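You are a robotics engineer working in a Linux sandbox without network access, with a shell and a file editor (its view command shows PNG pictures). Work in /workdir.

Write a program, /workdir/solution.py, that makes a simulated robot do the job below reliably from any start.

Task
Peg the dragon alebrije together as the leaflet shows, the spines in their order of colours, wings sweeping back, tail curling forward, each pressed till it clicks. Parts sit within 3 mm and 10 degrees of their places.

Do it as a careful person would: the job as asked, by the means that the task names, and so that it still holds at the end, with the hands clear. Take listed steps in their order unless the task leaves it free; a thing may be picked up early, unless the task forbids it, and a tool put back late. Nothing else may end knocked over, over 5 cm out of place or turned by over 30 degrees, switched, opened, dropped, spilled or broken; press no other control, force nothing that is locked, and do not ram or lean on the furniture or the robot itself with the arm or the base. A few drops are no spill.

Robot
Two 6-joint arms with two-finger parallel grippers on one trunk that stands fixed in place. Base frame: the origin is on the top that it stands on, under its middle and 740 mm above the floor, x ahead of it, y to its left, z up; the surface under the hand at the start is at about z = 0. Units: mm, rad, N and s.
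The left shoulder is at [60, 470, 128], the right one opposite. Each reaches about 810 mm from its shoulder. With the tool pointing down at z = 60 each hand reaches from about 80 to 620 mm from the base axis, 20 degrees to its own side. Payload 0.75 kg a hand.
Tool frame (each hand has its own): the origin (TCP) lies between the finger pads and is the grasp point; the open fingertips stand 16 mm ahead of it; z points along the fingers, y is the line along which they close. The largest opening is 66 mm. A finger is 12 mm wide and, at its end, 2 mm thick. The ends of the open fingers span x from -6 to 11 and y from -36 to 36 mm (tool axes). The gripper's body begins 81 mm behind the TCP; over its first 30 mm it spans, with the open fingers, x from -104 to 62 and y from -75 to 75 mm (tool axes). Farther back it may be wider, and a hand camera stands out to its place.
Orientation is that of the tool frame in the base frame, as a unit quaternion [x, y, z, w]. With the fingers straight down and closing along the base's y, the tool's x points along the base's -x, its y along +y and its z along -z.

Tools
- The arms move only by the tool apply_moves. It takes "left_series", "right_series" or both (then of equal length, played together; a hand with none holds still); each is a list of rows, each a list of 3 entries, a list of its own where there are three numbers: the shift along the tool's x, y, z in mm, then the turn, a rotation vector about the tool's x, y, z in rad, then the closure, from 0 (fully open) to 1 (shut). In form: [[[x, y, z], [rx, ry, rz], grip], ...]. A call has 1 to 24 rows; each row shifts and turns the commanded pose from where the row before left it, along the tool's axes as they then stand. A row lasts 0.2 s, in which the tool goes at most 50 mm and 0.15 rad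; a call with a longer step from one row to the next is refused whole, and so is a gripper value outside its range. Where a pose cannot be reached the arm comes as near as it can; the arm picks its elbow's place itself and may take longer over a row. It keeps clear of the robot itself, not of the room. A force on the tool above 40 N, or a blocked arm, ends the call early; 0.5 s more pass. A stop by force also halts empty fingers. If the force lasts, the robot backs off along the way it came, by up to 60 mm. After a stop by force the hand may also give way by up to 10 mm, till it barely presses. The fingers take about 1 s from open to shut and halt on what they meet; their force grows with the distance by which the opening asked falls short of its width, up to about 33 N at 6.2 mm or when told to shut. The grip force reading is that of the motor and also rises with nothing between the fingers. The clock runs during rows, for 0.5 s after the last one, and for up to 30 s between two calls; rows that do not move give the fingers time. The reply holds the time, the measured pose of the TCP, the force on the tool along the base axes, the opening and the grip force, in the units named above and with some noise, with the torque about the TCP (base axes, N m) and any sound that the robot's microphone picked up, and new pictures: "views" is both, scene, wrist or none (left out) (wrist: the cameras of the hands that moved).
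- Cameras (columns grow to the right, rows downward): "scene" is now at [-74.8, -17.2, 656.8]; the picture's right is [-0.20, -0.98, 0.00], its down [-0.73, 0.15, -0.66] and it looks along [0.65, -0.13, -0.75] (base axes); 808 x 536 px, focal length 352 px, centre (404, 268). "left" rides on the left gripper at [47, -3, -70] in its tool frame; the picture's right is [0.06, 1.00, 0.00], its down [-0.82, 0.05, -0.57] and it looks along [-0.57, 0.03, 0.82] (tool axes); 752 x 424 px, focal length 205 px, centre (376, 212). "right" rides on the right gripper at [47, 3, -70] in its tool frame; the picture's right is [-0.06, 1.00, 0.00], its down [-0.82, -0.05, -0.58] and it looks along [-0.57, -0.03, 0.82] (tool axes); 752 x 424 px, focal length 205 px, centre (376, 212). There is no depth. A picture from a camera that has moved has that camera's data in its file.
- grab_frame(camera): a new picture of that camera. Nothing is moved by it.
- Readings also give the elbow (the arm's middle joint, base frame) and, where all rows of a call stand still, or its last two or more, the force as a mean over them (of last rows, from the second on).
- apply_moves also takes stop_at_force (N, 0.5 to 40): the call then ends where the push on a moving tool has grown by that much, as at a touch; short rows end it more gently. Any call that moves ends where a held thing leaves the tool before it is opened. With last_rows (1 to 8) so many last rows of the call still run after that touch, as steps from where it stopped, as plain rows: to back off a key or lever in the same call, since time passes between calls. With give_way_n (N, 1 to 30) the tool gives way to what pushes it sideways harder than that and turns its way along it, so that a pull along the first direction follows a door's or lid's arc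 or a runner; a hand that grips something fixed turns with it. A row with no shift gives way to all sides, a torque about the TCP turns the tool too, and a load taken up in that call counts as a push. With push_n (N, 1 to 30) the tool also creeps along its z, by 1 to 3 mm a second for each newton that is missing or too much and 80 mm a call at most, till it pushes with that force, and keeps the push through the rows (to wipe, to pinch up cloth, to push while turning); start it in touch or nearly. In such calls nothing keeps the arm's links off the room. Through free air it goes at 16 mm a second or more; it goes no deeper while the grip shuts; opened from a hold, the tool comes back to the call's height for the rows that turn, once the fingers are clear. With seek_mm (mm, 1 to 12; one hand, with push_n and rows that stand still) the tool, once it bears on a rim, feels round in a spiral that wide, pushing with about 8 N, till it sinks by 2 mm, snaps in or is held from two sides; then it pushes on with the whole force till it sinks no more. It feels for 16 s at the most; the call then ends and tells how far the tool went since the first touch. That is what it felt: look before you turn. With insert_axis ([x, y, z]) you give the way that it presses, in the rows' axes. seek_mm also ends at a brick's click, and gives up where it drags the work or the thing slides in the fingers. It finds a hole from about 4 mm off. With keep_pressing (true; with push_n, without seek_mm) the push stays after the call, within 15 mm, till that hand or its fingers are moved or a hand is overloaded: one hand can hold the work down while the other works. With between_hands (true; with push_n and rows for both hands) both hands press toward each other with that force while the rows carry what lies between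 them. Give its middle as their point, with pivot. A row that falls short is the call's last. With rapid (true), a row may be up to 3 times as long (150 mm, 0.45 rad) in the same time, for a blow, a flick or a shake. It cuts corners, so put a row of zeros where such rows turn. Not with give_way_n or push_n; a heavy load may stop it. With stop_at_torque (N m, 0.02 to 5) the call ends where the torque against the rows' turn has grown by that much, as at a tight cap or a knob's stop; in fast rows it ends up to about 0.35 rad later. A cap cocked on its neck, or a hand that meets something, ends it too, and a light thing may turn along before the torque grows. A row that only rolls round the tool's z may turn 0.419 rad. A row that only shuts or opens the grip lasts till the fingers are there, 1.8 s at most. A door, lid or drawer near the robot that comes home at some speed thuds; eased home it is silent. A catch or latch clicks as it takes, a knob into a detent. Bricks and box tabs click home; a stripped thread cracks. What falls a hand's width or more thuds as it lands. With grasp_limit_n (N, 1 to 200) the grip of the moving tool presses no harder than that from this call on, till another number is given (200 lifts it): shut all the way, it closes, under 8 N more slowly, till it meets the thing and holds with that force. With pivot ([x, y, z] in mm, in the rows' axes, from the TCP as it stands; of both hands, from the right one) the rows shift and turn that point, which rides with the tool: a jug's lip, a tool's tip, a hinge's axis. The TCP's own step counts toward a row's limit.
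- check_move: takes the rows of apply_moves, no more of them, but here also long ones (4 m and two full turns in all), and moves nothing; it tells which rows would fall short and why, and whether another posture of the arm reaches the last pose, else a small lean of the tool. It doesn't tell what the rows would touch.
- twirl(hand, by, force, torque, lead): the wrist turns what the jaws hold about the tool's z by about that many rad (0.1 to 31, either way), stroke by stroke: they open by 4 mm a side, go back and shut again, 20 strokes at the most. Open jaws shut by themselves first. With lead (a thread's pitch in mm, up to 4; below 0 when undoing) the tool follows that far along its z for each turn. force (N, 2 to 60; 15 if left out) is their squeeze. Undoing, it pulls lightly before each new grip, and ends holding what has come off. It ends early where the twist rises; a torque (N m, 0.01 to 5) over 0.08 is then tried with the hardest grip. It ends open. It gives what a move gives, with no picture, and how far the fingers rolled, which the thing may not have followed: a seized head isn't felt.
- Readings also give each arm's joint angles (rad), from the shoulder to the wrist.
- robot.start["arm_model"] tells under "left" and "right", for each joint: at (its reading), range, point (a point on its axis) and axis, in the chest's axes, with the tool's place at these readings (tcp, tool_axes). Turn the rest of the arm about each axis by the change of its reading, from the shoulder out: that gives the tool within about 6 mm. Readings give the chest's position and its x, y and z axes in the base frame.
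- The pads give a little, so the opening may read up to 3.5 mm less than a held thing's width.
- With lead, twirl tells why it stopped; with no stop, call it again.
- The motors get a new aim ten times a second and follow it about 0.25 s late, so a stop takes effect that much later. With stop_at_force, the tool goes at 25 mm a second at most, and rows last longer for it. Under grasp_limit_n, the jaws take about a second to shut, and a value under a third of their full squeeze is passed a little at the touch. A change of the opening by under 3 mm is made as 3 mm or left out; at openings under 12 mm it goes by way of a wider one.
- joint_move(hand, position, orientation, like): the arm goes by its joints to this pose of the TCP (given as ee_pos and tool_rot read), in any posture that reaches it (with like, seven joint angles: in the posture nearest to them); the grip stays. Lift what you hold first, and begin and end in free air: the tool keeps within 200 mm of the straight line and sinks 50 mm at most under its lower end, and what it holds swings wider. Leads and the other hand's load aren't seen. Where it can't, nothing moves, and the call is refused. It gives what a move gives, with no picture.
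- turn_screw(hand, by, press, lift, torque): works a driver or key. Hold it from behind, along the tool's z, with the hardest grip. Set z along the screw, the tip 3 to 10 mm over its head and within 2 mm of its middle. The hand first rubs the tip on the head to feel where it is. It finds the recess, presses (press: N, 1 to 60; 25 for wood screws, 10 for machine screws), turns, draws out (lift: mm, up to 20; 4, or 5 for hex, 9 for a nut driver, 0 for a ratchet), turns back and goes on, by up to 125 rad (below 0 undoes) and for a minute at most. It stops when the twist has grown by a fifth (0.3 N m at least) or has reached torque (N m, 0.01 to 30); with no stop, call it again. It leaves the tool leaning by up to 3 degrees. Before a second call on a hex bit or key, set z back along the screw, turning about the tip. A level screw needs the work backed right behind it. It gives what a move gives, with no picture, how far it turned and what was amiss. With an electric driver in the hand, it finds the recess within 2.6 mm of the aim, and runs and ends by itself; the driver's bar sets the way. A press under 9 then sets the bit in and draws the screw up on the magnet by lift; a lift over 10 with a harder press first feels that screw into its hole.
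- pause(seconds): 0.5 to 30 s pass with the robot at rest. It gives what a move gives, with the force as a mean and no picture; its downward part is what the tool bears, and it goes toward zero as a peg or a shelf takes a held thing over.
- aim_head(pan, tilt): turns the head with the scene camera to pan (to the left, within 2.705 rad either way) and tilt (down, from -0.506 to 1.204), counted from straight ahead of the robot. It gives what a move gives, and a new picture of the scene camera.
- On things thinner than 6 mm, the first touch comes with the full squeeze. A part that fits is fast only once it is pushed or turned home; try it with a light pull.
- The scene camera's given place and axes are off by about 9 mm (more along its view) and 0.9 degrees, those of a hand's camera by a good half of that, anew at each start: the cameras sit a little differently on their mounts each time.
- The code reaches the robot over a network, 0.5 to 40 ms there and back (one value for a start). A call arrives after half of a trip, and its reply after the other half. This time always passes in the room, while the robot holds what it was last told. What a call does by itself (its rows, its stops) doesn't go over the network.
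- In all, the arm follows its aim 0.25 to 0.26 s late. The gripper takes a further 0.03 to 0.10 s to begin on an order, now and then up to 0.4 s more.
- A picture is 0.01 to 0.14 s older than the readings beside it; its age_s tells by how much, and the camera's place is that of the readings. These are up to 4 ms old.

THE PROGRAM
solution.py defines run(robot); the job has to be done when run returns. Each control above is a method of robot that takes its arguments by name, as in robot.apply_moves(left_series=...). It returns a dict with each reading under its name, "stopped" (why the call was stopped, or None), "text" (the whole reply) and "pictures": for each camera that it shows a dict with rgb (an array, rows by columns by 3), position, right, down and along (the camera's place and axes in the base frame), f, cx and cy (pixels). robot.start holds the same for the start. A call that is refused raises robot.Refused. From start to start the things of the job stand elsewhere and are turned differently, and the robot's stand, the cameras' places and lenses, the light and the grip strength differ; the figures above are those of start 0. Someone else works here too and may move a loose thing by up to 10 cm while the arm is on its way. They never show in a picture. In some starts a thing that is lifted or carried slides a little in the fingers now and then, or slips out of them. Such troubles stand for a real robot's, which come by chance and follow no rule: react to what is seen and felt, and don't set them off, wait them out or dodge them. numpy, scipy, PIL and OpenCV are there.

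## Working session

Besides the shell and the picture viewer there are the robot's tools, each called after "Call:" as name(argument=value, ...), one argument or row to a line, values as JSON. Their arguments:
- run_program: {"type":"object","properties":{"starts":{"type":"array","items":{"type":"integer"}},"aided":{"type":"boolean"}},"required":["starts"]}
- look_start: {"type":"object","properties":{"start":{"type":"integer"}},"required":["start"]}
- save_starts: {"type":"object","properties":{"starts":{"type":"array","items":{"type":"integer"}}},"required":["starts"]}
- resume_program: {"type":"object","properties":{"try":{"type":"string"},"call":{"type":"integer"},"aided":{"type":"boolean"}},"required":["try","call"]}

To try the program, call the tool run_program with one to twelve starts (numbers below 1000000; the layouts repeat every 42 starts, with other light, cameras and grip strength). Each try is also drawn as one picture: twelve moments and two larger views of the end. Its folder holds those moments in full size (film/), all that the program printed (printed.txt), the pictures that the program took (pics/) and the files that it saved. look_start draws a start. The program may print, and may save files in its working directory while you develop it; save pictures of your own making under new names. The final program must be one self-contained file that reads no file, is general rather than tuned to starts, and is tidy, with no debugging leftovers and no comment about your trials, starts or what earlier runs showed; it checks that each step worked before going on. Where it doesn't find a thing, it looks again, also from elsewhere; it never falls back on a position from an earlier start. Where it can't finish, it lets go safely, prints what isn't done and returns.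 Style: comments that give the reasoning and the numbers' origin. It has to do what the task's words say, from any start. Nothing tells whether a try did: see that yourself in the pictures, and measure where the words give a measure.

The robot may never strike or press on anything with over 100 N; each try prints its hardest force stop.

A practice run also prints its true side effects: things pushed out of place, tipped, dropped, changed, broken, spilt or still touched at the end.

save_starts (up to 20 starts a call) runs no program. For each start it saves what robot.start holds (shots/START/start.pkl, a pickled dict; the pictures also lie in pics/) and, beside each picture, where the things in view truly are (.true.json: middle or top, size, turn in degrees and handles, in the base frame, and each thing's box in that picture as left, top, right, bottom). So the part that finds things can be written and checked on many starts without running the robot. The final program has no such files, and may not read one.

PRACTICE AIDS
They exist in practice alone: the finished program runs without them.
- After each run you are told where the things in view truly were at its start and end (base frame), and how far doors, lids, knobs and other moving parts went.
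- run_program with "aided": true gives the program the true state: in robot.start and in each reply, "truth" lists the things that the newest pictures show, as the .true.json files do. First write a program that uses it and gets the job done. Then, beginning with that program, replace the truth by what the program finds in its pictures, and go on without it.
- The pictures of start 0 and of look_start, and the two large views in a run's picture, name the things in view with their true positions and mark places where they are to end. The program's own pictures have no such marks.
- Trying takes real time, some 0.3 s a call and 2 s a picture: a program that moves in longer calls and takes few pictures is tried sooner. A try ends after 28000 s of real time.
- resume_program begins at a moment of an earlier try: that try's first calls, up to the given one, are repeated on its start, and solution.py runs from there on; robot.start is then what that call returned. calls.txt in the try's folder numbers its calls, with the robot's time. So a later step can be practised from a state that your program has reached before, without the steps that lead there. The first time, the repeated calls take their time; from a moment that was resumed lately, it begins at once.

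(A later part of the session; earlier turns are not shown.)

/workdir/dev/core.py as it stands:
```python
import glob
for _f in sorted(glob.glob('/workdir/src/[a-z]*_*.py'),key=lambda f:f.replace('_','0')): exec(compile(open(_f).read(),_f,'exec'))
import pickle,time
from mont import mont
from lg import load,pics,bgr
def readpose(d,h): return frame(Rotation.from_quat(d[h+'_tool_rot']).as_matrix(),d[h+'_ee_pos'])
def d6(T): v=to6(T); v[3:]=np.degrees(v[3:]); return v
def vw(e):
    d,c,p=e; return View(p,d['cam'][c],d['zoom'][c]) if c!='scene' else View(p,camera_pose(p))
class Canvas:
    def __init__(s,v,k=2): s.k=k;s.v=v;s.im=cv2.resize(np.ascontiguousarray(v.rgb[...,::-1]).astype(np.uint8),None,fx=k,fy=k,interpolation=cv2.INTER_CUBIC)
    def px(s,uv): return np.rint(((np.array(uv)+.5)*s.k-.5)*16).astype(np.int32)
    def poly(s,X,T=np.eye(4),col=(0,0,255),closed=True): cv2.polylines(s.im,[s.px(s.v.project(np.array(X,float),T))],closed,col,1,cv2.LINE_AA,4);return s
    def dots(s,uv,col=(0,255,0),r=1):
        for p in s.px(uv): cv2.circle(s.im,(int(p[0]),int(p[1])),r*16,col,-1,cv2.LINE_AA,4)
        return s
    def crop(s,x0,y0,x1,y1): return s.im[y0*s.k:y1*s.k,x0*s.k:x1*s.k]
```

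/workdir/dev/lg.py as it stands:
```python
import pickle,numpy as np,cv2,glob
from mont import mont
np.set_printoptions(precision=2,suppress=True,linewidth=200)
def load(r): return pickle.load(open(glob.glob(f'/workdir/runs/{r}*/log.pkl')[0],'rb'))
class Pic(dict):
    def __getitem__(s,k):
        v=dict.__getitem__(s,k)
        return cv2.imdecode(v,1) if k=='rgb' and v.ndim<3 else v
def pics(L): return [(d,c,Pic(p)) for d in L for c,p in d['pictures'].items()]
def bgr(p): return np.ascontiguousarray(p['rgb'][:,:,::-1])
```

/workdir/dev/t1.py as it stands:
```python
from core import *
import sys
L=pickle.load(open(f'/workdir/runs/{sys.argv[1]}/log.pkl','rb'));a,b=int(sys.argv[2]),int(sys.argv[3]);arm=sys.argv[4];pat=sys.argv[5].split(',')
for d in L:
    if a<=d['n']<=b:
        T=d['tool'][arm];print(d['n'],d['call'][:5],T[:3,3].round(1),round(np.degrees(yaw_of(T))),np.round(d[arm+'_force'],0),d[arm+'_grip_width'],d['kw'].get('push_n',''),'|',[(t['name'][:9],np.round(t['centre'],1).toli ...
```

```bash
cd /workdir && cat src/e_job.py
```

```text
# ---------------------------------------------------------------------------
# The job
# ---------------------------------------------------------------------------

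CRUISE = 255.0  # at this height of the TCP, a carried peg passes 20 mm over the finished dragon
# A slot takes a tip from 1.3 mm off. Along the pads (x), where the part can slide, the search goes wider.
FEELING = ((0, 0), (0, 0), (2, 0), (-2, 0), (0, 1.6), (0, -1.6), (4, 0), (-4, 0),
           (2, 1.6), (-2, -1.6), (2, -1.6), (-2, 1.6), (6, 0), (-6, 0))
FORCES = 8, 13, 18, 24, 30  # N. Pegs differ in what they take; 30 is the most that the robot pushes with


def aim(point, yaw, pitch, distance):
    """Tool pose that shows a point in the free part of the hand's picture, above the fingers."""
    T = turn(z=yaw) @ DOWN @ turn(y=pitch)
    return shift(*(point - carry(T, np.array([47, 0, -70]) + distance * np.array([-np.sin(0.31), 0, np.cos(0.31)])))) @ T


class Job:
    def __init__(self, robot):
        self.rig, self.parts = Rig(robot), leaflet_steps()
        self.left, self.right = self.rig.arms
        self.paint = self.leaflet = self.overview = None
        self.bias = np.zeros(2)  # how far the head camera misplaces things
        self.holding = False  # whether the left hand holds the rump down

    # ----- where things are -----

    def other(self, arm):
        return self.right if arm is self.left else self.left

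    def arm_for(self, part):
        return self.left if part.board == "left board" else self.right

    def on_board(self, board):
        return [p for p in self.parts if p.board == board and p.state == "board"]

    def empty_sockets(self, board):
        return [p.socket for p in self.parts if p.board == board and p.state != "board"]

    def dragon_balls(self, D, parts=None):
        parts = [p for p in self.parts if p.state in ("slot", "home")] if parts is None else parts
        return np.concatenate([placed(D, DRAGON)] + [placed(p.seated(D), p.balls) for p in parts])

    def board_balls(self, board):
        B = self.rig.place(board)
        return np.concatenate([placed(B, BOARD_BALLS)] + [placed(p.standing(B), p.balls) for p in self.on_board(board)])

    def tall_balls(self):
        return POLE if self.leaflet is None else np.r_[POLE, placed(self.leaflet, LEAFLET)]

    def all_balls(self, arm):
        other = self.other(arm)
        return np.r_[self.tall_balls(), self.dragon_balls(self.rig.place("dragon")), self.board_balls("left board"),
                     self.board_balls("right board"), arm_balls(other, other.tool())]

    def rough_place(self, view, cues, thing, around, within, swing):
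        if thing == "dragon":
            rating, T = search(view, dragon_template(cues), around, within, swing)
        else:
            spots = [(*p.socket, 36) for p in self.on_board(thing)]
            spots += [(p.socket[0] + 30, p.socket[1], 80) for p in self.on_board(thing) if p.top[1] > 80]
            rating, T = search(view, board_template(cues, np.array(spots).reshape(-1, 3)), around, within, swing)
        dbg('rough', thing, round(rating, 2), T[:2, 3], np.degrees(yaw_of(T)))
        return T if rating > 0.45 else None

    def survey(self):
        """Find everything with the head camera, the arms out of its way."""
        missing, found = {"dragon": 0, "left board": 340, "right board": -340}, {}
        for pan, tilt in ((0, 1.0), (0.5, 0.85), (-0.5, 0.85)):
            picture = self.rig.call("aim_head", pan=pan, tilt=tilt)["pictures"]["scene"]
            view = View(picture, shift(*-self.bias) @ camera_pose(picture))
            cues = Cues(view)
            if pan == 0:
                self.overview = view
                rating, T = search(view, leaflet_template(cues), on_table(450, 0, -np.pi / 2), 280, 1.0)
                self.leaflet = T if rating > 0.25 else self.leaflet
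            for thing, y in list(missing.items()):
                # At first a thing may be turned any way; later it has at most been pushed aside.
                around, within, swing = ((on_table(300, y, 0), 300, np.pi) if self.paint is None
                                         else (self.rig.place(thing), 200, 1.2))
                T = self.rough_place(view, cues, thing, around, within, swing)
                if T is not None:
                    found[thing] = T
                    del missing[thing]
            if not missing:
                return found
        if self.paint is None:
            raise Trouble("not found: " + ", ".join(missing))
        return found

    def observe(self, arm, thing, picture=None):
        """Measure a thing's place in a hand picture. Returns its pose as seen, or None."""
        picture = arm.look() if picture is None else picture
        view, T, spread = arm.view(picture), self.rig.place(thing), self.rig.spread(arm, thing)
        unsure = np.hypot(*spread[:2]) > 25
        if thing != "dragon":
            found = fit_board(view, T, spread, 34 if unsure else 14, self.empty_sockets(thing))
        elif self.paint is not None:
            found = self.paint.fit(view, T, spread, 50 if unsure else 12)
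        else:
            found = fit_slots(view, T, spread)
            if found is None and unsure:  # from afar, head and rump look much alike
                found = fit_slots(view, T @ turn(z=np.pi), spread)
                if found is not None:
                    self.rig.forget(thing, T @ turn(z=np.pi))
        if found is None:
            dbg('NOT SEEN', thing)
            return None
        seen = inv(view.pose) @ found[0]
        flat = self.rig.update(arm, thing, seen, found[1])
        dbg(arm.name, thing, 'innov', d6(inv(T) @ found[0]), flat, '->', self.rig.state[self.rig.THINGS[thing]] * [1, 1, 57.3])
        return arm.camera() @ seen if flat else None

    # ----- getting about -----

    def travel(self, arm, goal, look=False):
        """Up, across and down to a pose, round the leaflet, the pole and the other arm."""
        def raised(T):
            top = arm.towards(T, CRUISE - T[2, 3])
            inward = np.r_[arm.shoulder[:2] - T[:2, 3], 0] / np.linalg.norm(arm.shoulder[:2] - T[:2, 3])
            high = [shift(*(d * inward + [0, 0, max(CRUISE - T[2, 3], 0)])) @ T for d in range(0, 100, 5)]
            return [top, next((T for T in high if arm.slack(T) > 0), top)]

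        if np.linalg.norm(to6(inv(arm.tool()) @ goal) * [1, 1, 0, 100, 100, 100]) < 25:
            return arm.move(goal, look=look).get("pictures", {}).get(arm.name)
        balls, goal = self.all_balls(arm), arm.reading_for(goal)
        up, down = raised(arm.command), raised(goal)[::-1]
        a, b = arm.joints(up[1]), arm.joints(down[0])
        best = -np.inf, None
        # Ways by one or two corners, each drawn in toward the shoulder.
        for corners in [()] + [((share, radius),) for radius in (400, 330, 260) for share in (0.5, 0.8, 0.2)] + [
                ((0, radius), (1, radius)) for radius in (400, 330, 260)]:
            via = []
            for share, radius in corners:
                q = a + share * (b - a)
                via.append(frame(arm.forward(q)[:3, :3], [*(arm.shoulder[:2] + radius * np.array([np.cos(q[0]), np.sin(q[0])])), CRUISE]))
            poses = arm.path(up[1], via + down[:1], 40, 0.25) + down[:1]
            room = min(min(clearance(arm, T, balls, arm.opening), 400 * (arm.slack(T) + 0.1)) for T in poses)
            if room > best[0] + 3:
                best = room, via
            if room > 30:
                break
        dbg('  travel', arm.name, goal[:3, 3], 'room', round(best[0]), len(best[1]))
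        reply = arm.play(arm.rows(up + best[1] + down + [goal]) + arm.still(1), look=look)
        return reply["pictures"][arm.name] if look else None

    def park(self, arm):
        goal = shift(290, arm.shoulder[1], 300) @ DOWN
        if np.linalg.norm(arm.read[:3, 3] - goal[:3, 3]) > 40:
            self.travel(arm, goal)

    def look_at(self, arm, point, yaw, pitch, distance):
        """A picture of a point from the free pose that comes nearest to the one asked for."""
        balls = self.all_balls(arm)
        changes = [(0.26 * i, 0.15 * j, 30 * k) for i in range(-11, 13) for j in range(-6, 3) for k in range(3)]
        for turned, tilted, farther in sorted(changes, key=lambda c: 0.4 * abs(c[0]) + abs(c[1]) + c[2] / 150):
            T = aim(point, yaw + turned, pitch + tilted, distance + farther)
            if arm.slack(T) > 0.08 and np.hypot(*(T[:2, 3] - arm.shoulder[:2])) > 150 and clearance(arm, T, balls, 66) > 30:
                return self.travel(arm, T, look=True)
        raise Trouble(f"the {arm.name} hand has no place to look from")

    def across(self, arm, T):
        """The hand's yaw that lays a thing's length across the picture, with the camera on the near side."""
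        out = np.arctan2(*(T[:2, 3] - arm.shoulder[:2])[::-1])
        return min((yaw_of(T) + side * np.pi / 2 for side in (-1, 1)), key=lambda yaw: abs(wrap(yaw - out)))

    # ----- getting to know the robot and the things -----

    def calibrate(self, rough, aside):
        """Look at the dragon and its own board with each hand, and learn the arms' errors from that."""
        self.rig.reset()
        for thing, T in rough.items():
            self.rig.forget(thing, T)
        paint, sightings, spines = Paint(), 0, []
        for arm in sorted(self.rig.arms, key=lambda arm: np.linalg.norm(arm.shoulder - rough["dragon"][:3, 3])):
            board, shots, boards = arm.name + " board", [], []
            # Views from differing sides and slants tell the joints' offsets from the camera's.
            for x, turned, pitch in ((-40, 0, 0.15), (30, 0, 0.15), (-10, -0.5 * arm.side, -0.35)):
                D = self.rig.place("dragon")
                picture = self.look_at(arm, carry(D, [x, 0, 100]), self.across(arm, D) + turned + aside, pitch, 175)
                shots.append((picture, arm.opening))
                seen = self.observe(arm, "dragon", picture)
                if seen is not None:
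                    paint.learn(arm.view(picture), seen)
                    sightings += 1
            for turned, pitch, opening in ((0, 0, 66), (np.pi / 2, 0, 40), (0, -0.4, 66)):
                B = self.rig.place(board)
                arm.open_to(opening)
                picture = self.look_at(arm, carry(B, [0, 0, 18]), yaw_of(B) + turned + aside, pitch, 210)
                shots.append((picture, arm.opening))
                seen = self.observe(arm, board, picture)
                if seen is not None:
                    boards.append((arm.view(picture), seen))
            self.park(arm)
            fingers = find_fingers([(View(picture, arm.mount, arm.zoom), opening) for picture, opening in shots])
            if fingers is None or len(boards) < 2 or sightings < 2:
                raise Trouble(f"the {arm.name} camera did not make out its fingers, its board and the dragon")
            arm.fingers = inv(arm.mount) @ fingers
            dbg('fingers', d6(fingers), 'cal', np.degrees(self.rig.state[arm.errors][:6]))
            if arm is self.left:
                self.sort_spines(boards)
        return paint

    def sort_spines(self, boards):
        """Give each colour the socket in which it stands."""
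        shown = np.zeros((7, 7))
        for view, B in boards:
            cues = Cues(view)
            uv = view.project([np.c_[lattice(x + np.arange(-5, 6), y + np.arange(-2, 3)), np.full(55, 40)]
                               for x, y in SPINE_SOCKETS], B)
            shown += [view.sample(uv, np.float32(cues.paint * np.exp(-(cues.hue_off(hue) / 16) ** 2))).mean(1)
                      for hue in HUES.values()]
        colours, sockets = linear_sum_assignment(shown, maximize=True)
        dbg('colours', sockets, shown[colours, sockets])
        for part, socket in zip(self.parts, sockets):
            part.socket = SPINE_SOCKETS[socket]

    def has_moved(self, thing, before):
        """Whether a thing looks different in two head pictures taken alike."""
        balls = self.dragon_balls(self.rig.place(thing)) if thing == "dragon" else self.board_balls(thing)
        uv = before.project(balls[::3, None, :3] + np.pad(lattice(range(-12, 13, 3), range(-12, 13, 3)), ((0, 0), (0, 1))))
        old, new = (view.sample(uv[before.holds(uv)]) for view in (before, self.overview))
        share = np.mean(np.abs(old - new * old.mean(0) / new.mean(0)).max(1) > 40)
        dbg('changed', thing, round(share, 3))
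        return share > 0.05

    def prepare(self):
        """A thing that is moved during the calibration would spoil it, so it is then done again."""
        for arm in self.rig.arms:
            arm.move(shift(290, arm.shoulder[1], 300) @ DOWN)
        rough = self.survey()
        for aside in (0, 0.3, -0.3, 0.6, -0.6):
            before = self.overview
            try:
                paint = self.calibrate(rough, aside)
            except Trouble as trouble:
                print(trouble)
                dbg('TROUBLE', trouble)
                paint = None
                self.get_clear()
            again = self.survey()
            if paint is not None and not any([self.has_moved(thing, before) for thing in rough]):
                break
            rough = again
        if paint is None:
            raise Trouble("the cameras could not be calibrated")
        self.paint = paint
        self.bias = np.median([T[:2, 3] - self.rig.place(thing)[:2, 3] for thing, T in rough.items()], axis=0)
        if self.leaflet is not None:
            self.leaflet = shift(*-self.bias) @ self.leaflet

    # ----- the dragon's place -----

    def needs_hold(self, part):
        """The head overhangs the front legs: a push of 10 N there tips the dragon."""
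        return bool(SLOTS[part.slot, 0] < -60)

    def grasps(self, part):
        return part.grasps if part.hold is None else [inv(part.hold.pose)]

    def best_grasp(self, part, D):
        """The grasp with the most room at the board and at the dragon, and that room in mm."""
        arm, tall = self.arm_for(part), self.tall_balls()
        if self.needs_hold(part):
            tall = np.r_[tall, arm_balls(self.left, D @ BACK)]
        earlier = self.dragon_balls(D, self.parts[:self.parts.index(part)])
        options = []
        for grasp in self.grasps(part):
            put = part.seated(D) @ grasp
            room = min(clearance(arm, put, tall), 150 * arm.slack(shift(z=65) @ put), 200 * (3.02 - abs(arm.joints(put)[5] - self.rig.state[arm.errors][5])))
            if self.needs_hold(part):
                room = min(room, 150 * self.left.slack(shift(z=60) @ D @ BACK), clearance(self.left, D @ BACK, self.tall_balls()))
            if part.hold is None:
                take = part.standing(self.rig.place(part.board)) @ grasp
                fixed = room_at(arm, take, self.tall_balls())
                room = min(room, clearance(arm, take, np.r_[earlier, tall[len(self.tall_balls()):]]), np.inf if fixed > 0 else fixed)
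                options.append((min(room, fixed, 25) - 1e-3 * len(options), room, grasp))
< truncated lines 278-426 >
...           dbg('closed', arm.opening, arm.force, d6(inv(target(0)) @ arm.tool()))
            if abs(arm.opening - part.thickness + 1) > 3:
                raise Trouble(f"the {part.name} is not between the fingers")
        except Trouble:
            arm.open_to(part.opening)
            raise
        # The pads centre the part and lay it flat; along them it stays as it stood.
        off = to6(inv(target(0)) @ arm.tool()) * [1, 0, 1, 0, 1, 0]
        return Hold(part, inv(grasp @ from6(off)), arm.own_view(picture))

    def draw_out(self, arm):
        """A hand cannot work right beside its arm's foot. Where a part stands there, draw its board outward by another."""
        board = arm.name + " board"
        for _ in range(2):
            B, parts = self.rig.place(board), self.on_board(board)
            room = {p: foot_clearance(arm, p.standing(B) @ p.grasps[0], p.opening) for p in parts}
            handles = [p for p in parts if room[p] > 12]
            if not handles or min(room.values()) > 4:
                return
            way = min(parts, key=room.get).standing(B)[:2, 3] - arm.shoulder[:2]
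            way *= min(15 - min(room.values()), 22) / np.linalg.norm(way)  # twice that is still under 5 cm
            # A pull in line with the board's middle turns it least.
            part = min(handles, key=lambda p: abs(np.linalg.det([(p.standing(B) - B)[:2, 3], way])))
            others = np.r_[self.tall_balls(), self.dragon_balls(self.rig.place("dragon"))]
            self.hold_down(False)
            self.park(self.other(arm))
            self.grip(part, max(part.grasps, key=lambda grasp: min(room_at(arm, part.standing(B) @ grasp, others), 25)))
            start = arm.tool()
            try:
                for _ in range(2):  # the second time makes up what friction has kept back
                    arm.shove([shift(*np.r_[way, 0] + (start - arm.tool())[:3, 3]) @ arm.command])
                    dbg('DRAWN', part.name, way, (arm.tool() - start)[:3, 3], arm.force, arm.opening)
            finally:
                self.rig.forget(board, shift(*(arm.tool() - start)[:2, 3]) @ self.rig.place(board))
                arm.open_to(part.opening)
            arm.rise(100)
            self.locate(arm, board)

    def pick(self, part):
        arm = self.arm_for(part)
        self.rig.clicked = False
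        part.hold = self.grip(part, self.best_grasp(part, self.rig.place("dragon"))[1])
        part.state, part.dots = "hand", part.hold.dots
        start, board = arm.tool(), inv(arm.tool()) @ self.rig.place(part.board)
        if part.lean:  # a leaning peg binds in its socket
            peg = part.standing(self.rig.place(part.board)) @ shift(z=-PEG / 2)
            arm.jump(peg @ turn(y=-part.lean / 2) @ inv(peg) @ arm.command)
        picture = arm.rise(80, look=True)["pictures"][arm.name]
        self.rig.touch(part.board)
        self.check_hold(arm, picture)
        lying, lifted = (stands_out(arm.view(picture), T) for T in (self.rig.place(part.board), arm.tool() @ board))
        dbg('  board', round(1000 * lying), round(1000 * lifted))
        if lifted < lying + 0.01:
            self.observe(arm, part.board, picture)
            return
        arm.move(shift(z=4) @ start, stride=6)
        self.rig.forget(part.board)
        # Where the board has dropped off on the way down, the peg now stands on top of it, and the part is kept.
        if arm.tool()[2, 3] < start[2, 3] + 9:
            arm.open_to(part.opening)
            part.state, part.hold = "board", None
        raise Trouble(f"the board came up with the {part.name}")

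    def insert(self, part, thing, seat):
        """Set the peg half way into its hole, feeling round where it meets the rim. seat(T) is the part's place in the thing."""
        arm = self.arm_for(part)

        def target(x, y, height):
            return seat(self.rig.place(thing)) @ shift(x, y, height + PEG) @ inv(part.hold.pose)

        def depth():
            return PEG - (inv(seat(self.rig.place(thing))) @ arm.tool() @ part.hold.pose)[2, 3]

        # Where the camera would look past an end of the dragon, the first look is taken from nearer its middle.
        eye = carry(inv(self.rig.place(thing)) @ target(0, 0, 0), [47, 0, -70])[0]
        self.approach(arm, thing, lambda: target(np.clip(eye, -140, 130) - eye, 0, 64))
        arm.move(target(0, 0, 55), target(0, 0, 24), stride=20)
        for x, y in FEELING:
            picture = arm.look()
            self.check_hold(arm, picture)
            self.observe(arm, thing, picture)
            arm.hover(target(x, y, 4), carry(part.hold.pose, [0, 0, -PEG]), 0.55)
            step, free = depth() - 3.5, min(arm.force[2], 5)
            log = [depth()]  # dbg(
            # The rim stops the tip at a depth of about 1 mm; friction alone may hold the arm up too.
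            for _ in range(7):
                arm.jump(shift(z=step) @ arm.command)
                log += [depth(), arm.force[2]]  # dbg(
                step = -2
                if depth() > 6.5 or arm.force[2] > free + (4 if depth() < 4 else 8):
                    break
            dbg('PECK', part.name, (x, y), round(free), np.array(log))
            self.rig.touch(thing)
            if depth() > 6.5 or self.rig.clicked:
                return
            part.hold.knock()
            arm.rise(25)
        raise Trouble(f"the {part.name} did not find its hole in the {thing}")

    def push(self, part, forces, floor, plumb=False):
        """Press harder and harder until a click, or until the TCP is less than floor mm over the slot. Then let go."""
        arm = self.arm_for(part)
        command, start = arm.command, arm.tool()
        # Straight down, a push near either end would tip the dragon. It is slanted toward the middle of the feet
        # (x = 30), by 20 degrees at the tail, which is still too little to slide them.
        slant = 0 if self.holding or plumb else (30 - SLOTS[part.slot, 0]) / 310
        way = (inv(start) @ self.rig.place("dragon"))[:3, :3] @ [slant, 0, -1] / np.hypot(slant, 1)
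        self.rig.touch("dragon")
        try:
            for force in forces:
                if self.rig.clicked or arm.tool()[2, 3] < SLOTS[part.slot, 2] + floor:
                    break
                # The soft arm gives sideways under load, which cocks a part that is pressed on top: steer that back.
                back = plumb * np.clip((inv(arm.tool()) @ start)[:3, 3], [-3, -3, 0], [3, 3, 0])
                arm.play([[back.round(1).tolist(), [0, 0, 0], arm.grip]] + arm.still(5),
                         push_n=force, insert_axis=way.round(3).tolist())
                dbg('  press', force, round(start[2, 3] - arm.tool()[2, 3], 1), arm.force, arm.opening)
            arm.jump(command @ shift(z=(inv(start) @ arm.tool())[2, 3] + 2))
        finally:  # whatever happens, the hand must not lift the dragon by this part
            if arm.opening > 1:
                arm.open_to(part.thickness + 22)
            part.state, part.hold = "home" if self.rig.clicked else "slot", None

    def press_in_grip(self, part):
        # The fingers begin to slip at about 24 N, and their tips are to stay 3 mm up. A horn, on which they slip
        # sooner, is only let down into its hole.
        self.push(part, () if part.name == "horn" else FORCES[:-1], 16 + 3)
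        self.arm_for(part).rise(part.top[1] + 30)

    def press_on_cone(self, part):
        """A horn's point is too small to press on. Fingers that shut on its steep upper part wedge there instead."""
        arm, grasp = self.arm_for(part), shift(z=26) @ part.grasps[0]

        def target():
            return part.seated(self.rig.place("dragon")) @ grasp

        arm.open_to(part.opening)
        self.approach(arm, "dragon", lambda: shift(z=44) @ target())
        arm.hover(target(), np.array([2.5, 0, 16]), 0.9)
        start, around = arm.command, np.r_[self.tall_balls(), arm_balls(self.left, self.left.tool())]
        # The horn may have rolled between the pads or on the hole's rim. While it is loose, it is turned back,
        # in several strokes where the hand has no room for the whole angle. 3 degrees are not worth a stroke.
        for stroke in range(3):
            if stroke:
                arm.open_to(part.opening)
                arm.jump(start)
            picture = arm.open_to(0, look=True)["pictures"][arm.name]
            dbg('cone', arm.opening, arm.force)
            if arm.opening < 2:
                part.state = "lost"
                raise Trouble("the horn is no longer in its hole")
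            spin = 0.8 * part.dots.spin(arm.own_view(picture), inv(grasp))  # a little less, so as not to overshoot
            twists = [inv(grasp) @ turn(z=-np.sign(spin) * angle) @ grasp for angle in np.arange(abs(spin), 0.05, -0.05)]
            free = [twist for twist in twists if room_at(arm, arm.tool() @ twist, around) > 0]
            dbg('SPUN', round(np.degrees(spin)), len(twists), len(free), [round(np.degrees(wrap(np.radians(t['yaw']) - yaw_of(self.rig.place('dragon'))))) for t in _LOG[-1].get('truth', []) if 'horn' in t['name'] and np.linalg.norm((t['centre'] - arm.tool()[:3, 3])[:2]) < 12])
            if free:
                arm.jump(start @ free[0])
            if not free or free[0] is twists[0]:
                break
        self.push(part, FORCES, 34)
        arm.rise(50)

    def press_on_top(self, part):
        """Where the part slips in the grip before it clicks, the shut fingertips press on its top."""
        arm, grasp = self.arm_for(part), self.best_grasp(part, self.rig.place("dragon"))[1]

        def target(height, lean):
            top = part.seated(self.rig.place("dragon")) @ shift(part.top[0], 0, part.top[1]) @ turn(z=yaw_of(grasp @ DOWN)) @ DOWN
            out = (top[:2, 3] - arm.shoulder[:2]) / np.linalg.norm(top[:2, 3] - arm.shoulder[:2])
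            return frame(turn(lean * out[1], -lean * out[0])[:3, :3] @ top[:3, :3], top[:3, 3]) @ shift(-2.5, 0, -18 - height)

        # Far out, a tall part's top is only reached with the wrist leaning toward the shoulder.
        lean = next((lean for lean in (0, 0.07, 0.14, 0.21) if arm.slack(target(36, lean)) > 0), 0.28)
        arm.open_to(30)
        self.approach(arm, "dragon", lambda: target(30, lean))
        arm.open_to(0)
        arm.hover(target(8, lean), np.array([2.5, 0, 18]), 0.7)
        self.push(part, FORCES, part.top[1] + 18 - 6, plumb=part.name != "tail")
        arm.rise(30)

    def put_back(self, part):
        """Stand the part in its socket again; failing that, let go of it just over the board."""
        arm = self.arm_for(part)
        try:
            self.insert(part, part.board, part.standing)
            state = "board"
        except Trouble:
            self.travel(arm, shift(z=PEG + 4) @ part.standing(self.rig.place(part.board)) @ inv(part.hold.pose))
            state = "lost"
        arm.open_to(part.opening)
        part.state, part.hold = state, None
        arm.rise(100)

    def hold_down(self, wanted):
        """Begin or end pressing the rump onto the table with the left fingertips."""
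        arm = self.left
        if wanted and not self.holding:
            self.park(self.right)
            arm.open_to(16)
            self.approach(arm, "dragon", lambda: shift(z=60) @ self.rig.place("dragon") @ BACK)
            arm.move(shift(z=25) @ self.rig.place("dragon") @ BACK)
            arm.hover(shift(z=8) @ self.rig.place("dragon") @ BACK, np.zeros(3), 2)
            self.holding = True
            arm.play(arm.still(6), push_n=7, keep_pressing=True)
            self.rig.touch("dragon")
            dbg('hold', arm.force, d6(inv(self.rig.place("dragon") @ BACK) @ arm.tool()))
            if np.linalg.norm((arm.tool() - self.rig.place("dragon") @ BACK)[:3, 3]) > 9:
                raise Trouble("the left hand has missed the rump")
        elif self.holding and not wanted:
            self.holding = False
            self.rig.touch("dragon")
            arm.jump(arm.command)
            arm.rise(60)

    def mount(self, part):
        arm = self.arm_for(part)
        if part.state == "board":
            self.draw_out(self.left)
            self.draw_out(self.right)
        if part.state != "slot":
            self.make_room(part)
        self.hold_down(self.needs_hold(part))
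        if not self.holding:
            self.park(self.other(arm))
        if part.state == "board":
            self.pick(part)
        if part.state == "hand":
            self.insert(part, "dragon", part.seated)
            self.press_in_grip(part)
        if part.state == "slot" and part.name == "horn":
            self.press_on_cone(part)
        if part.state == "slot":
            self.press_on_top(part)
        if part.state != "home":
            raise Trouble(f"the {part.name} has not clicked")

    def get_clear(self):
        self.hold_down(False)
        for arm in self.rig.arms:
            self.park(arm)

    def recover(self):
        """Get clear, and see whether anything has been moved."""
        self.get_clear()
        for thing, T in self.survey().items():
            change = to6(inv(self.rig.place(thing)) @ T)
            dbg('survey', thing, d6(inv(self.rig.place(thing)) @ T))
            if np.linalg.norm(change[:2]) > 16 or abs(change[5]) > 0.13:
                arm = min(self.rig.arms, key=lambda arm: np.linalg.norm(arm.shoulder - T[:3, 3]))
                self.locate(arm, thing, T)
                self.park(arm)

    def persist(self, part):
        """Mount a part, taking it up again after each trouble."""
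        for attempt in range(6):
            dbg('=====', part.name, part.state)
            try:
                if attempt:
                    self.recover()
                if attempt == 3 and part.state == "hand":  # a fresh grip shows anew how the part lies
                    self.put_back(part)
                if part.state not in ("home", "lost"):
                    self.mount(part)
                return
            except Trouble as trouble:
                print(f"{part.name}: {trouble}")
                dbg('TROUBLE', trouble)

    def assemble(self):
        """The order is binding, so the work ends at a part that cannot be mounted."""
        self.prepare()
        for part in self.parts:
            self.persist(part)
            if part.state != "home":
                return

    def let_go(self):
        for part in self.parts:
            if part.state == "hand":
                self.put_back(part)

    def work(self):
        for step in (self.assemble, self.let_go, self.get_clear):
            try:
                step()
            except Trouble as trouble:
                print(trouble)
        missing = [p.name for p in self.parts if p.state != "home"]
        print("Not done: " + ", ".join(missing) if missing else "All parts have clicked home.")


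def run(robot):
    Job(robot).work()
```

```bash
cd /workdir && sed -n 275,430p src/e_job.py
```

```text
                fixed = room_at(arm, take, self.tall_balls())
                room = min(room, clearance(arm, take, np.r_[earlier, tall[len(self.tall_balls()):]]), np.inf if fixed > 0 else fixed)
                options.append((min(room, fixed, 25) - 1e-3 * len(options), room, grasp))
            else:
                options.append((room, room, grasp))
        return max(options, key=lambda option: option[0])[1:]

    def plan_room(self, part, margin, squeeze=0):
        """A slide to a place that suits this part and the others of its stage, if possible the next stage too."""
        stages = [[p for p in self.parts[k:m] if p.state in ("board", "hand")] for k, m in ((0, 7), (7, 11), (11, 14))]
        now = next(k for k, stage in enumerate(stages) if part in stage)
        stages = [stage for stage in stages[now:] if stage]

        def reach(stage, D):
            """Least slack of the arms' joints over the ends of a stage."""
            slacks = [np.max([self.arm_for(p).slack(p.seated(D) @ shift(z=65) @ grasp) for grasp in self.grasps(p)], axis=0)
                      for p in (stage[0], stage[-1])]
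            return np.min(slacks + [self.left.slack(D @ shift(z=60) @ BACK)] * self.needs_hold(stage[0]), axis=0)

        def beyond(D):
            return len(stages) > 1 and reach(stages[1], D) < 0.8 * margin / 150

        def wanted(D):
            own = reach(stages[0], D)
            return np.where(own > margin / 150, 600 * np.maximum(0.4 - own, 0), np.inf) + 500 * beyond(D)  # a bent arm is stiffer

        def fault(D):
            if any(self.best_grasp(p, D)[0] < margin for p in stages[0][::-1]):
                return np.inf
            if len(stages) == 1 or beyond(D):
                return 0
            return 500 * any(self.best_grasp(p, D)[0] < 0.8 * margin for p in stages[1][::-1])

        free = [arm for arm in self.rig.arms if not any(p.state == "hand" and self.arm_for(p) is arm for p in self.parts)]
        taken = {p.name for p in self.parts if p.state in ("slot", "home")}
        grasps = [RUMP] * ("tail" not in taken) + [SNOUT_LEANING if "horn" in taken else SNOUT]
        plates = np.array([[*arm.shoulder[:2], 0, 125] for arm in self.rig.arms])
        tall = self.tall_balls()
        low = np.r_[tall[tall[:, 2] < 190], plates, self.board_balls("left board"), self.board_balls("right board")]
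        holds = [(arm, grasp) for arm in free for grasp in grasps]
        low, tall = (balls - [0, 0, 0, squeeze] for balls in (low, tall[tall[:, 2] > 125]))
        return holds and plan_slide(self.rig.place("dragon"), low, tall, holds, wanted, fault)

    def slide(self, arm, grasp, poses):
        planned = self.rig.place("dragon")
        self.park(self.other(arm))
        arm.open_to(66)
        self.approach(arm, "dragon", lambda: arm.towards(self.rig.place("dragon") @ grasp, 85))
        if np.linalg.norm(to6(inv(planned) @ self.rig.place("dragon")) * [1, 1, 0, 0, 0, 150]) > 25:
            raise Trouble("the dragon is not where the slide was planned from")
        target = self.rig.place("dragon") @ grasp
        arm.move(arm.towards(target, 60), shift(z=20) @ target, stride=20)
        arm.hover(target, np.zeros(3), 2.5)
        arm.open_to(fork(grasp))
        dbg('dragon grip', arm.opening, arm.force)
        start, lag = arm.tool(), inv(arm.read) @ arm.command
        goals = [D @ inv(planned) @ start for D in poses]
        try:
            commands = [arm.reading_for(T) @ lag for T in goals]
            arm.shove(commands)
            # The load leaves the hand up to 15 mm behind: make that up, then take the strain off the arm.
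            behind = np.clip(goals[-1][:2, 3] - arm.tool()[:2, 3], -15, 15)
            dbg('slid', behind, d6(inv(goals[-1]) @ arm.tool()), arm.force, arm.opening)
            arm.shove([shift(*share * behind) @ commands[-1] for share in (1, 1, 0.2)])
        finally:
            self.rig.forget("dragon", arm.tool() @ inv(start) @ self.rig.place("dragon"))
            arm.open_to(66)
            picture = arm.rise(100, look=True)["pictures"][arm.name]
        if self.observe(arm, "dragon", picture) is None:
            self.locate(arm, "dragon")
        dbg('slid off by', d6(inv(poses[-1]) @ self.rig.place("dragon")))

    def make_room(self, part):
        """Slide the dragon until the hands reach this part's slot and those of its stage."""
        unfinished = False
        for _ in range(12):
            stage = [p for p in self.parts if p.state in ("board", "hand") and self.arm_for(p) is self.arm_for(part)
                     and self.needs_hold(p) == self.needs_hold(part)]
            room = min(self.best_grasp(p, self.rig.place("dragon"))[0] for p in stage)
            dbg('room', part.name, round(room))
            if room > 8 and not unfinished:
                return
            self.hold_down(False)
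            # The balls are drawn generously: where there is no way between them, they are made smaller.
            legs = self.plan_room(part, 22) or room <= 8 and (self.plan_room(part, 16, 7) or self.plan_room(part, 11, 14))
            if not legs:
                break
            # The dragon strays a little from the plan, so it is looked at again after each stretch.
            (arm, grasp), poses = legs[0]
            count = len(poses) if len(poses) < 13 else 9
            unfinished = len(legs) > 1 or count < len(poses)
            dbg('SLIDE', arm.name, grasp[0, 3], [len(leg[1]) for leg in legs], poses[count - 1][:2, 3], np.degrees(yaw_of(poses[count - 1])))
            self.slide(arm, grasp, poses[:count])
        if self.best_grasp(part, self.rig.place("dragon"))[0] < 0:
            raise Trouble(f"there is no room to work on the {part.name}")

    def locate(self, arm, thing, *guesses):
        """Look for a thing from well above, and from other sides if need be: at the guessed places, then at its own."""
        places = [*guesses, self.rig.place(thing)]
        point = carry(places[0], [0, 0, 100 if thing == "dragon" else 18])
        for turned in (0, 0.8, -0.8):
            picture = self.look_at(arm, point, self.across(arm, places[0]) + turned, 0, 220)
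            for T in places:
                self.rig.forget(thing, T)
                if self.observe(arm, thing, picture) is not None:
                    return
        raise Trouble(f"the {thing} is not where it was")

    def approach(self, arm, thing, goal):
        """Go to a pose over a thing, goal(), and see that the thing is still there."""
        located = False
        for _ in range(3):
            picture = self.travel(arm, goal(), look=True)
            self.check_hold(arm, picture)
            if self.observe(arm, thing, picture) is None and not located:
                self.locate(arm, thing)  # if it does not show from the work pose, this look has to do
                located = True
            elif np.linalg.norm((goal() - arm.tool())[:2, 3]) < 25:
                return
        raise Trouble(f"the {arm.name} hand does not get over the {thing}")

    # ----- one part -----

    def check_hold(self, arm, picture):
        """See how the part in this hand, if any, lies there now."""
        for part in self.parts:
            if part.state == "hand" and self.arm_for(part) is arm:
                if arm.opening < part.thickness / 3:
                    part.state, part.hold = "lost", None
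                    raise Trouble(f"the {part.name} has slipped out")
                part.hold.follow(arm.own_view(picture))
                dbg('  held', round(part.hold.quality, 2), part.hold.slide * [1, 57.3], d6(inv(part.hold.first) @ part.hold.pose @ shift(z=-PEG))[[0, 2, 4]] + [0, PEG, 0], arm.opening)

    def grip(self, part, grasp):
        """Shut the fingers on a part that stands on its board. Returns how it then lies between them."""
        arm = self.arm_for(part)

        def target(height):
            return shift(z=height) @ part.standing(self.rig.place(part.board)) @ grasp

        arm.open_to(part.opening)
        clear = max(p.top[1] for p in self.on_board(part.board)) + 45 - grasp[2, 3]
        self.approach(arm, part.board, lambda: target(max(clear, 85)))
        arm.move(target(clear), target(40), stride=20)
        before = target(0)
        self.observe(arm, part.board)
        if np.linalg.norm(to6(inv(before) @ target(0)) * [1, 1, 0, 0, 0, 100]) > 4:  # a twisted peg would jam
            raise Trouble(f"two looks at the {part.board} do not agree")
        arm.hover(target(0), np.zeros(3), 0.9)
        try:
            picture = arm.open_to(0, look=True)["pictures"][arm.name]
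            dbg('closed', arm.opening, arm.force, d6(inv(target(0)) @ arm.tool()))
            if abs(arm.opening - part.thickness + 1) > 3:
                raise Trouble(f"the {part.name} is not between the fingers")
        except Trouble:
            arm.open_to(part.opening)
```

```bash
cd /workdir && cat runs/067_start1042/printed.txt | head -20; grep -n -E "TROUBLE|=====" runs/067_start1042/dbg.txt | tail -12; tail -32 runs/067_start1042/dbg.txt | sed 's/  */ /g' | cut -c1-190
```

```text
the left camera did not make out its fingers, its board and the dragon
wing: the right arm was stopped (stopped in row 5 (right hand): the held thing left the tool; the commanded pose is now the measured one)
wing: the wing has slipped out
Not done: wing
259:[275 475] ===== pink spine board
286:[303 518] ===== horn board
360:[389 661] ===== horn board
395:[436 721] ===== ear board
420:[463 755] ===== ear board
445:[488 790] ===== tail board
472:[529 849] ===== wing board
497:[557 888] ===== wing board
509:[569 905] TROUBLE the right arm was stopped (stopped in row 5 (right hand): the held thing left the tool; the commanded pose is now the measured one)
510:[569 905] ===== wing hand
526:[574 920] TROUBLE the wing has slipped out
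527:[574 920] ===== wing lost
[564 899] hover [[0.1, 0.2, 0.7]] [-0.22 -0.09 0.14]
[565 901] PIC 116 right
[565 901] closed 5.9 [-0.79 -0.87 2.77] [-0.36 -0.33 1.24 0.12 0.16 0.15]
[569 905] REPLY stopped in row 5 (right hand): the held thing left the tool; the commanded pose is now the measured one ['stopped in row 5 (right hand): the held thing left the tool; the com
[569 905] PIC 117 right
[569 905] TROUBLE the right arm was stopped (stopped in row 5 (right hand): the held thing left the tool; the commanded pose is now the measured one)
[569 905] ===== wing hand
[569 905] travel right [ 300.49 -464.75 299.23] room 161 0
[571 910] PIC 118 scene
[571 910] rough dragon 0.72 [ 183.72 -118.11] 55.2581627784645
[571 910] rough left board 0.83 [290.36 373.57] -88.27298509990518
[571 910] rough right board 0.78 [ 326.41 -320.85] -79.33796230805218
[571 910] survey dragon [-2.28 3.29 0. 0. 0. 0. ]
[571 910] survey left board [-15.87 4.48 0. 0. 0. 0. ]
[571 910] travel left [270.83 376.47 156.48] room 162 0
[572 914] PIC 119 left
[572 914] left left board innov [15.62 -4.77 -0.01 0.01 0.07 0.01] True -> [286.07 357.71 -88.28]
[572 914] travel left [289.08 472.58 298.71] room 162 0
[573 916] survey right board [9.34 6.38 0. 0. 0. 0. ]
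[573 916] room wing 114
[573 916] travel right [ 205.64 -131.84 196.35] room 74 0
[574 920] PIC 120 right
[574 920] TROUBLE the wing has slipped out
[574 920] ===== wing lost
[574 920] travel right [ 300.49 -464.75 299.23] room 83 0
[576 924] PIC 121 scene
[576 924] rough dragon 0.72 [ 183.72 -118.11] 55.257824556380505
[576 924] rough left board 0.84 [290.07 369.71] -88.27071675062433
[576 924] rough right board 0.79 [ 326.41 -320.85] -79.33829924907762
[576 924] survey dragon [-2.28 3.29 0. 0. 0. 0. ]
[576 924] survey left board [-11.87 4.36 0. 0. 0. 0. ]
[576 924] survey right board [9.34 6.38 0. 0. 0. 0. ]
```

```bash
cd /workdir/dev && python3 t1.py 067_start1042 563 572 right wing,"right board" 2>&1 | cut -c1-220 | head -30; cat sh.py | head -30; sed -n 560,575p ../runs/067_start1042/calls.txt | cut -c1-260
```

```text
563 joint [ 312.  -245.2   70.8] 101 [-0.  1.  4.] 16.9  | [('orange wi', [321.0, -267.0, 56.0], -79.0, 4), ('orange wi', [177.0, -86.0, 125.0], 56.0, 0), ('wing dryi', [326.0, -310.0, 9.0], -79.0, 0)]
564 joint [ 310.4 -243.9   54.9] 101 [ 1. -0.  3.] 16.9  | [('orange wi', [321.0, -267.0, 56.0], -79.0, 4), ('orange wi', [177.0, -86.0, 125.0], 56.0, 0), ('wing dryi', [326.0, -310.0, 9.0], -79.0, 0)]
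565 apply [ 310.2 -244.    54.3] 101 [-2. -1.  3.] 5.9  | [('orange wi', [321.0, -267.0, 56.0], -78.0, 4), ('orange wi', [177.0, -86.0, 125.0], 56.0, 0), ('wing dryi', [325.0, -310.0, 9.0], -79.0, 0)]
566 joint [ 310.  -242.6   53.9] 100 [-5. -4.  4.] 5.7  | [('orange wi', [320.0, -266.0, 56.0], -79.0, 2), ('orange wi', [177.0, -86.0, 125.0], 56.0, 0), ('wing dryi', [325.0, -310.0, 9.0], -79.0, 0)]
567 joint [ 311.8 -241.3   58.4] 100 [-1. -1. -6.] 5.7  | [('orange wi', [322.0, -264.0, 61.0], -79.0, 2), ('orange wi', [177.0, -86.0, 125.0], 56.0, 0), ('wing dryi', [326.0, -309.0, 9.0], -79.0, 0)]
568 joint [ 312.5 -240.8   71.6] 100 [ 1.  0. -7.] 5.7  | [('orange wi', [323.0, -263.0, 74.0], -79.0, 1), ('orange wi', [177.0, -86.0, 125.0], 56.0, 0), ('wing dryi', [326.0, -308.0, 9.0], -79.0, 0)]
569 apply [ 315.  -240.   133.8] 100 [-3. -2. -2.] 0.0  | [('orange wi', [393.0, -179.0, 14.0], -133.0, 96), ('orange wi', [177.0, -86.0, 125.0], 56.0, 0), ('wing dryi', [326.0, -308.0, 9.0], -79.0, 0)]
570 apply [ 291.2 -469.4  294.3] 180 [ 2.  1. -3.] 0.0  | [('orange wi', [393.0, -179.0, 14.0], -133.0, 96), ('orange wi', [177.0, -86.0, 125.0], 56.0, 0)]
571 aim_h [ 291.1 -469.4  294.6] 180 [ 3.  0. -3.] 0.0  | [('orange wi', [393.0, -179.0, 14.0], -133.0, 96), ('orange wi', [177.0, -86.0, 125.0], 56.0, 0)]
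572 apply [ 291.1 -469.3  295.3] 180 [ 3. -0. -2.] 0.0  | [('orange wi', [393.0, -179.0, 14.0], -133.0, 96), ('orange wi', [177.0, -86.0, 125.0], 56.0, 0), ('wing dryi', [326.0, -308.0, 9.0], -79.0, 0)]
# sh.py run cols width crop(x0,y0,x1,y1|-) ids...
from lg import *
import sys
P=pics(load(sys.argv[1]));ids=[int(a) for a in sys.argv[5:]]
c=None if sys.argv[4]=='-' else [int(a) for a in sys.argv[4].split(',')]
mont([bgr(P[i][2])[c[1]:c[3],c[0]:c[2]] if c else bgr(P[i][2]) for i in ids],int(sys.argv[2]),int(sys.argv[3]),'/workdir/tmp/m.png',ids)
560 895.4 s apply_moves
561 896.9 s apply_moves
562 897.6 s apply_moves
563 898.6 s joint_move
564 899.4 s joint_move
565 900.6 s apply_moves
566 901.4 s joint_move
567 902.2 s joint_move
568 903.0 s joint_move
569 905.1 s apply_moves
570 909.1 s apply_moves
571 910.1 s aim_head
572 913.5 s apply_moves
573 916.0 s apply_moves
574 919.6 s apply_moves
575 923.2 s apply_moves
```

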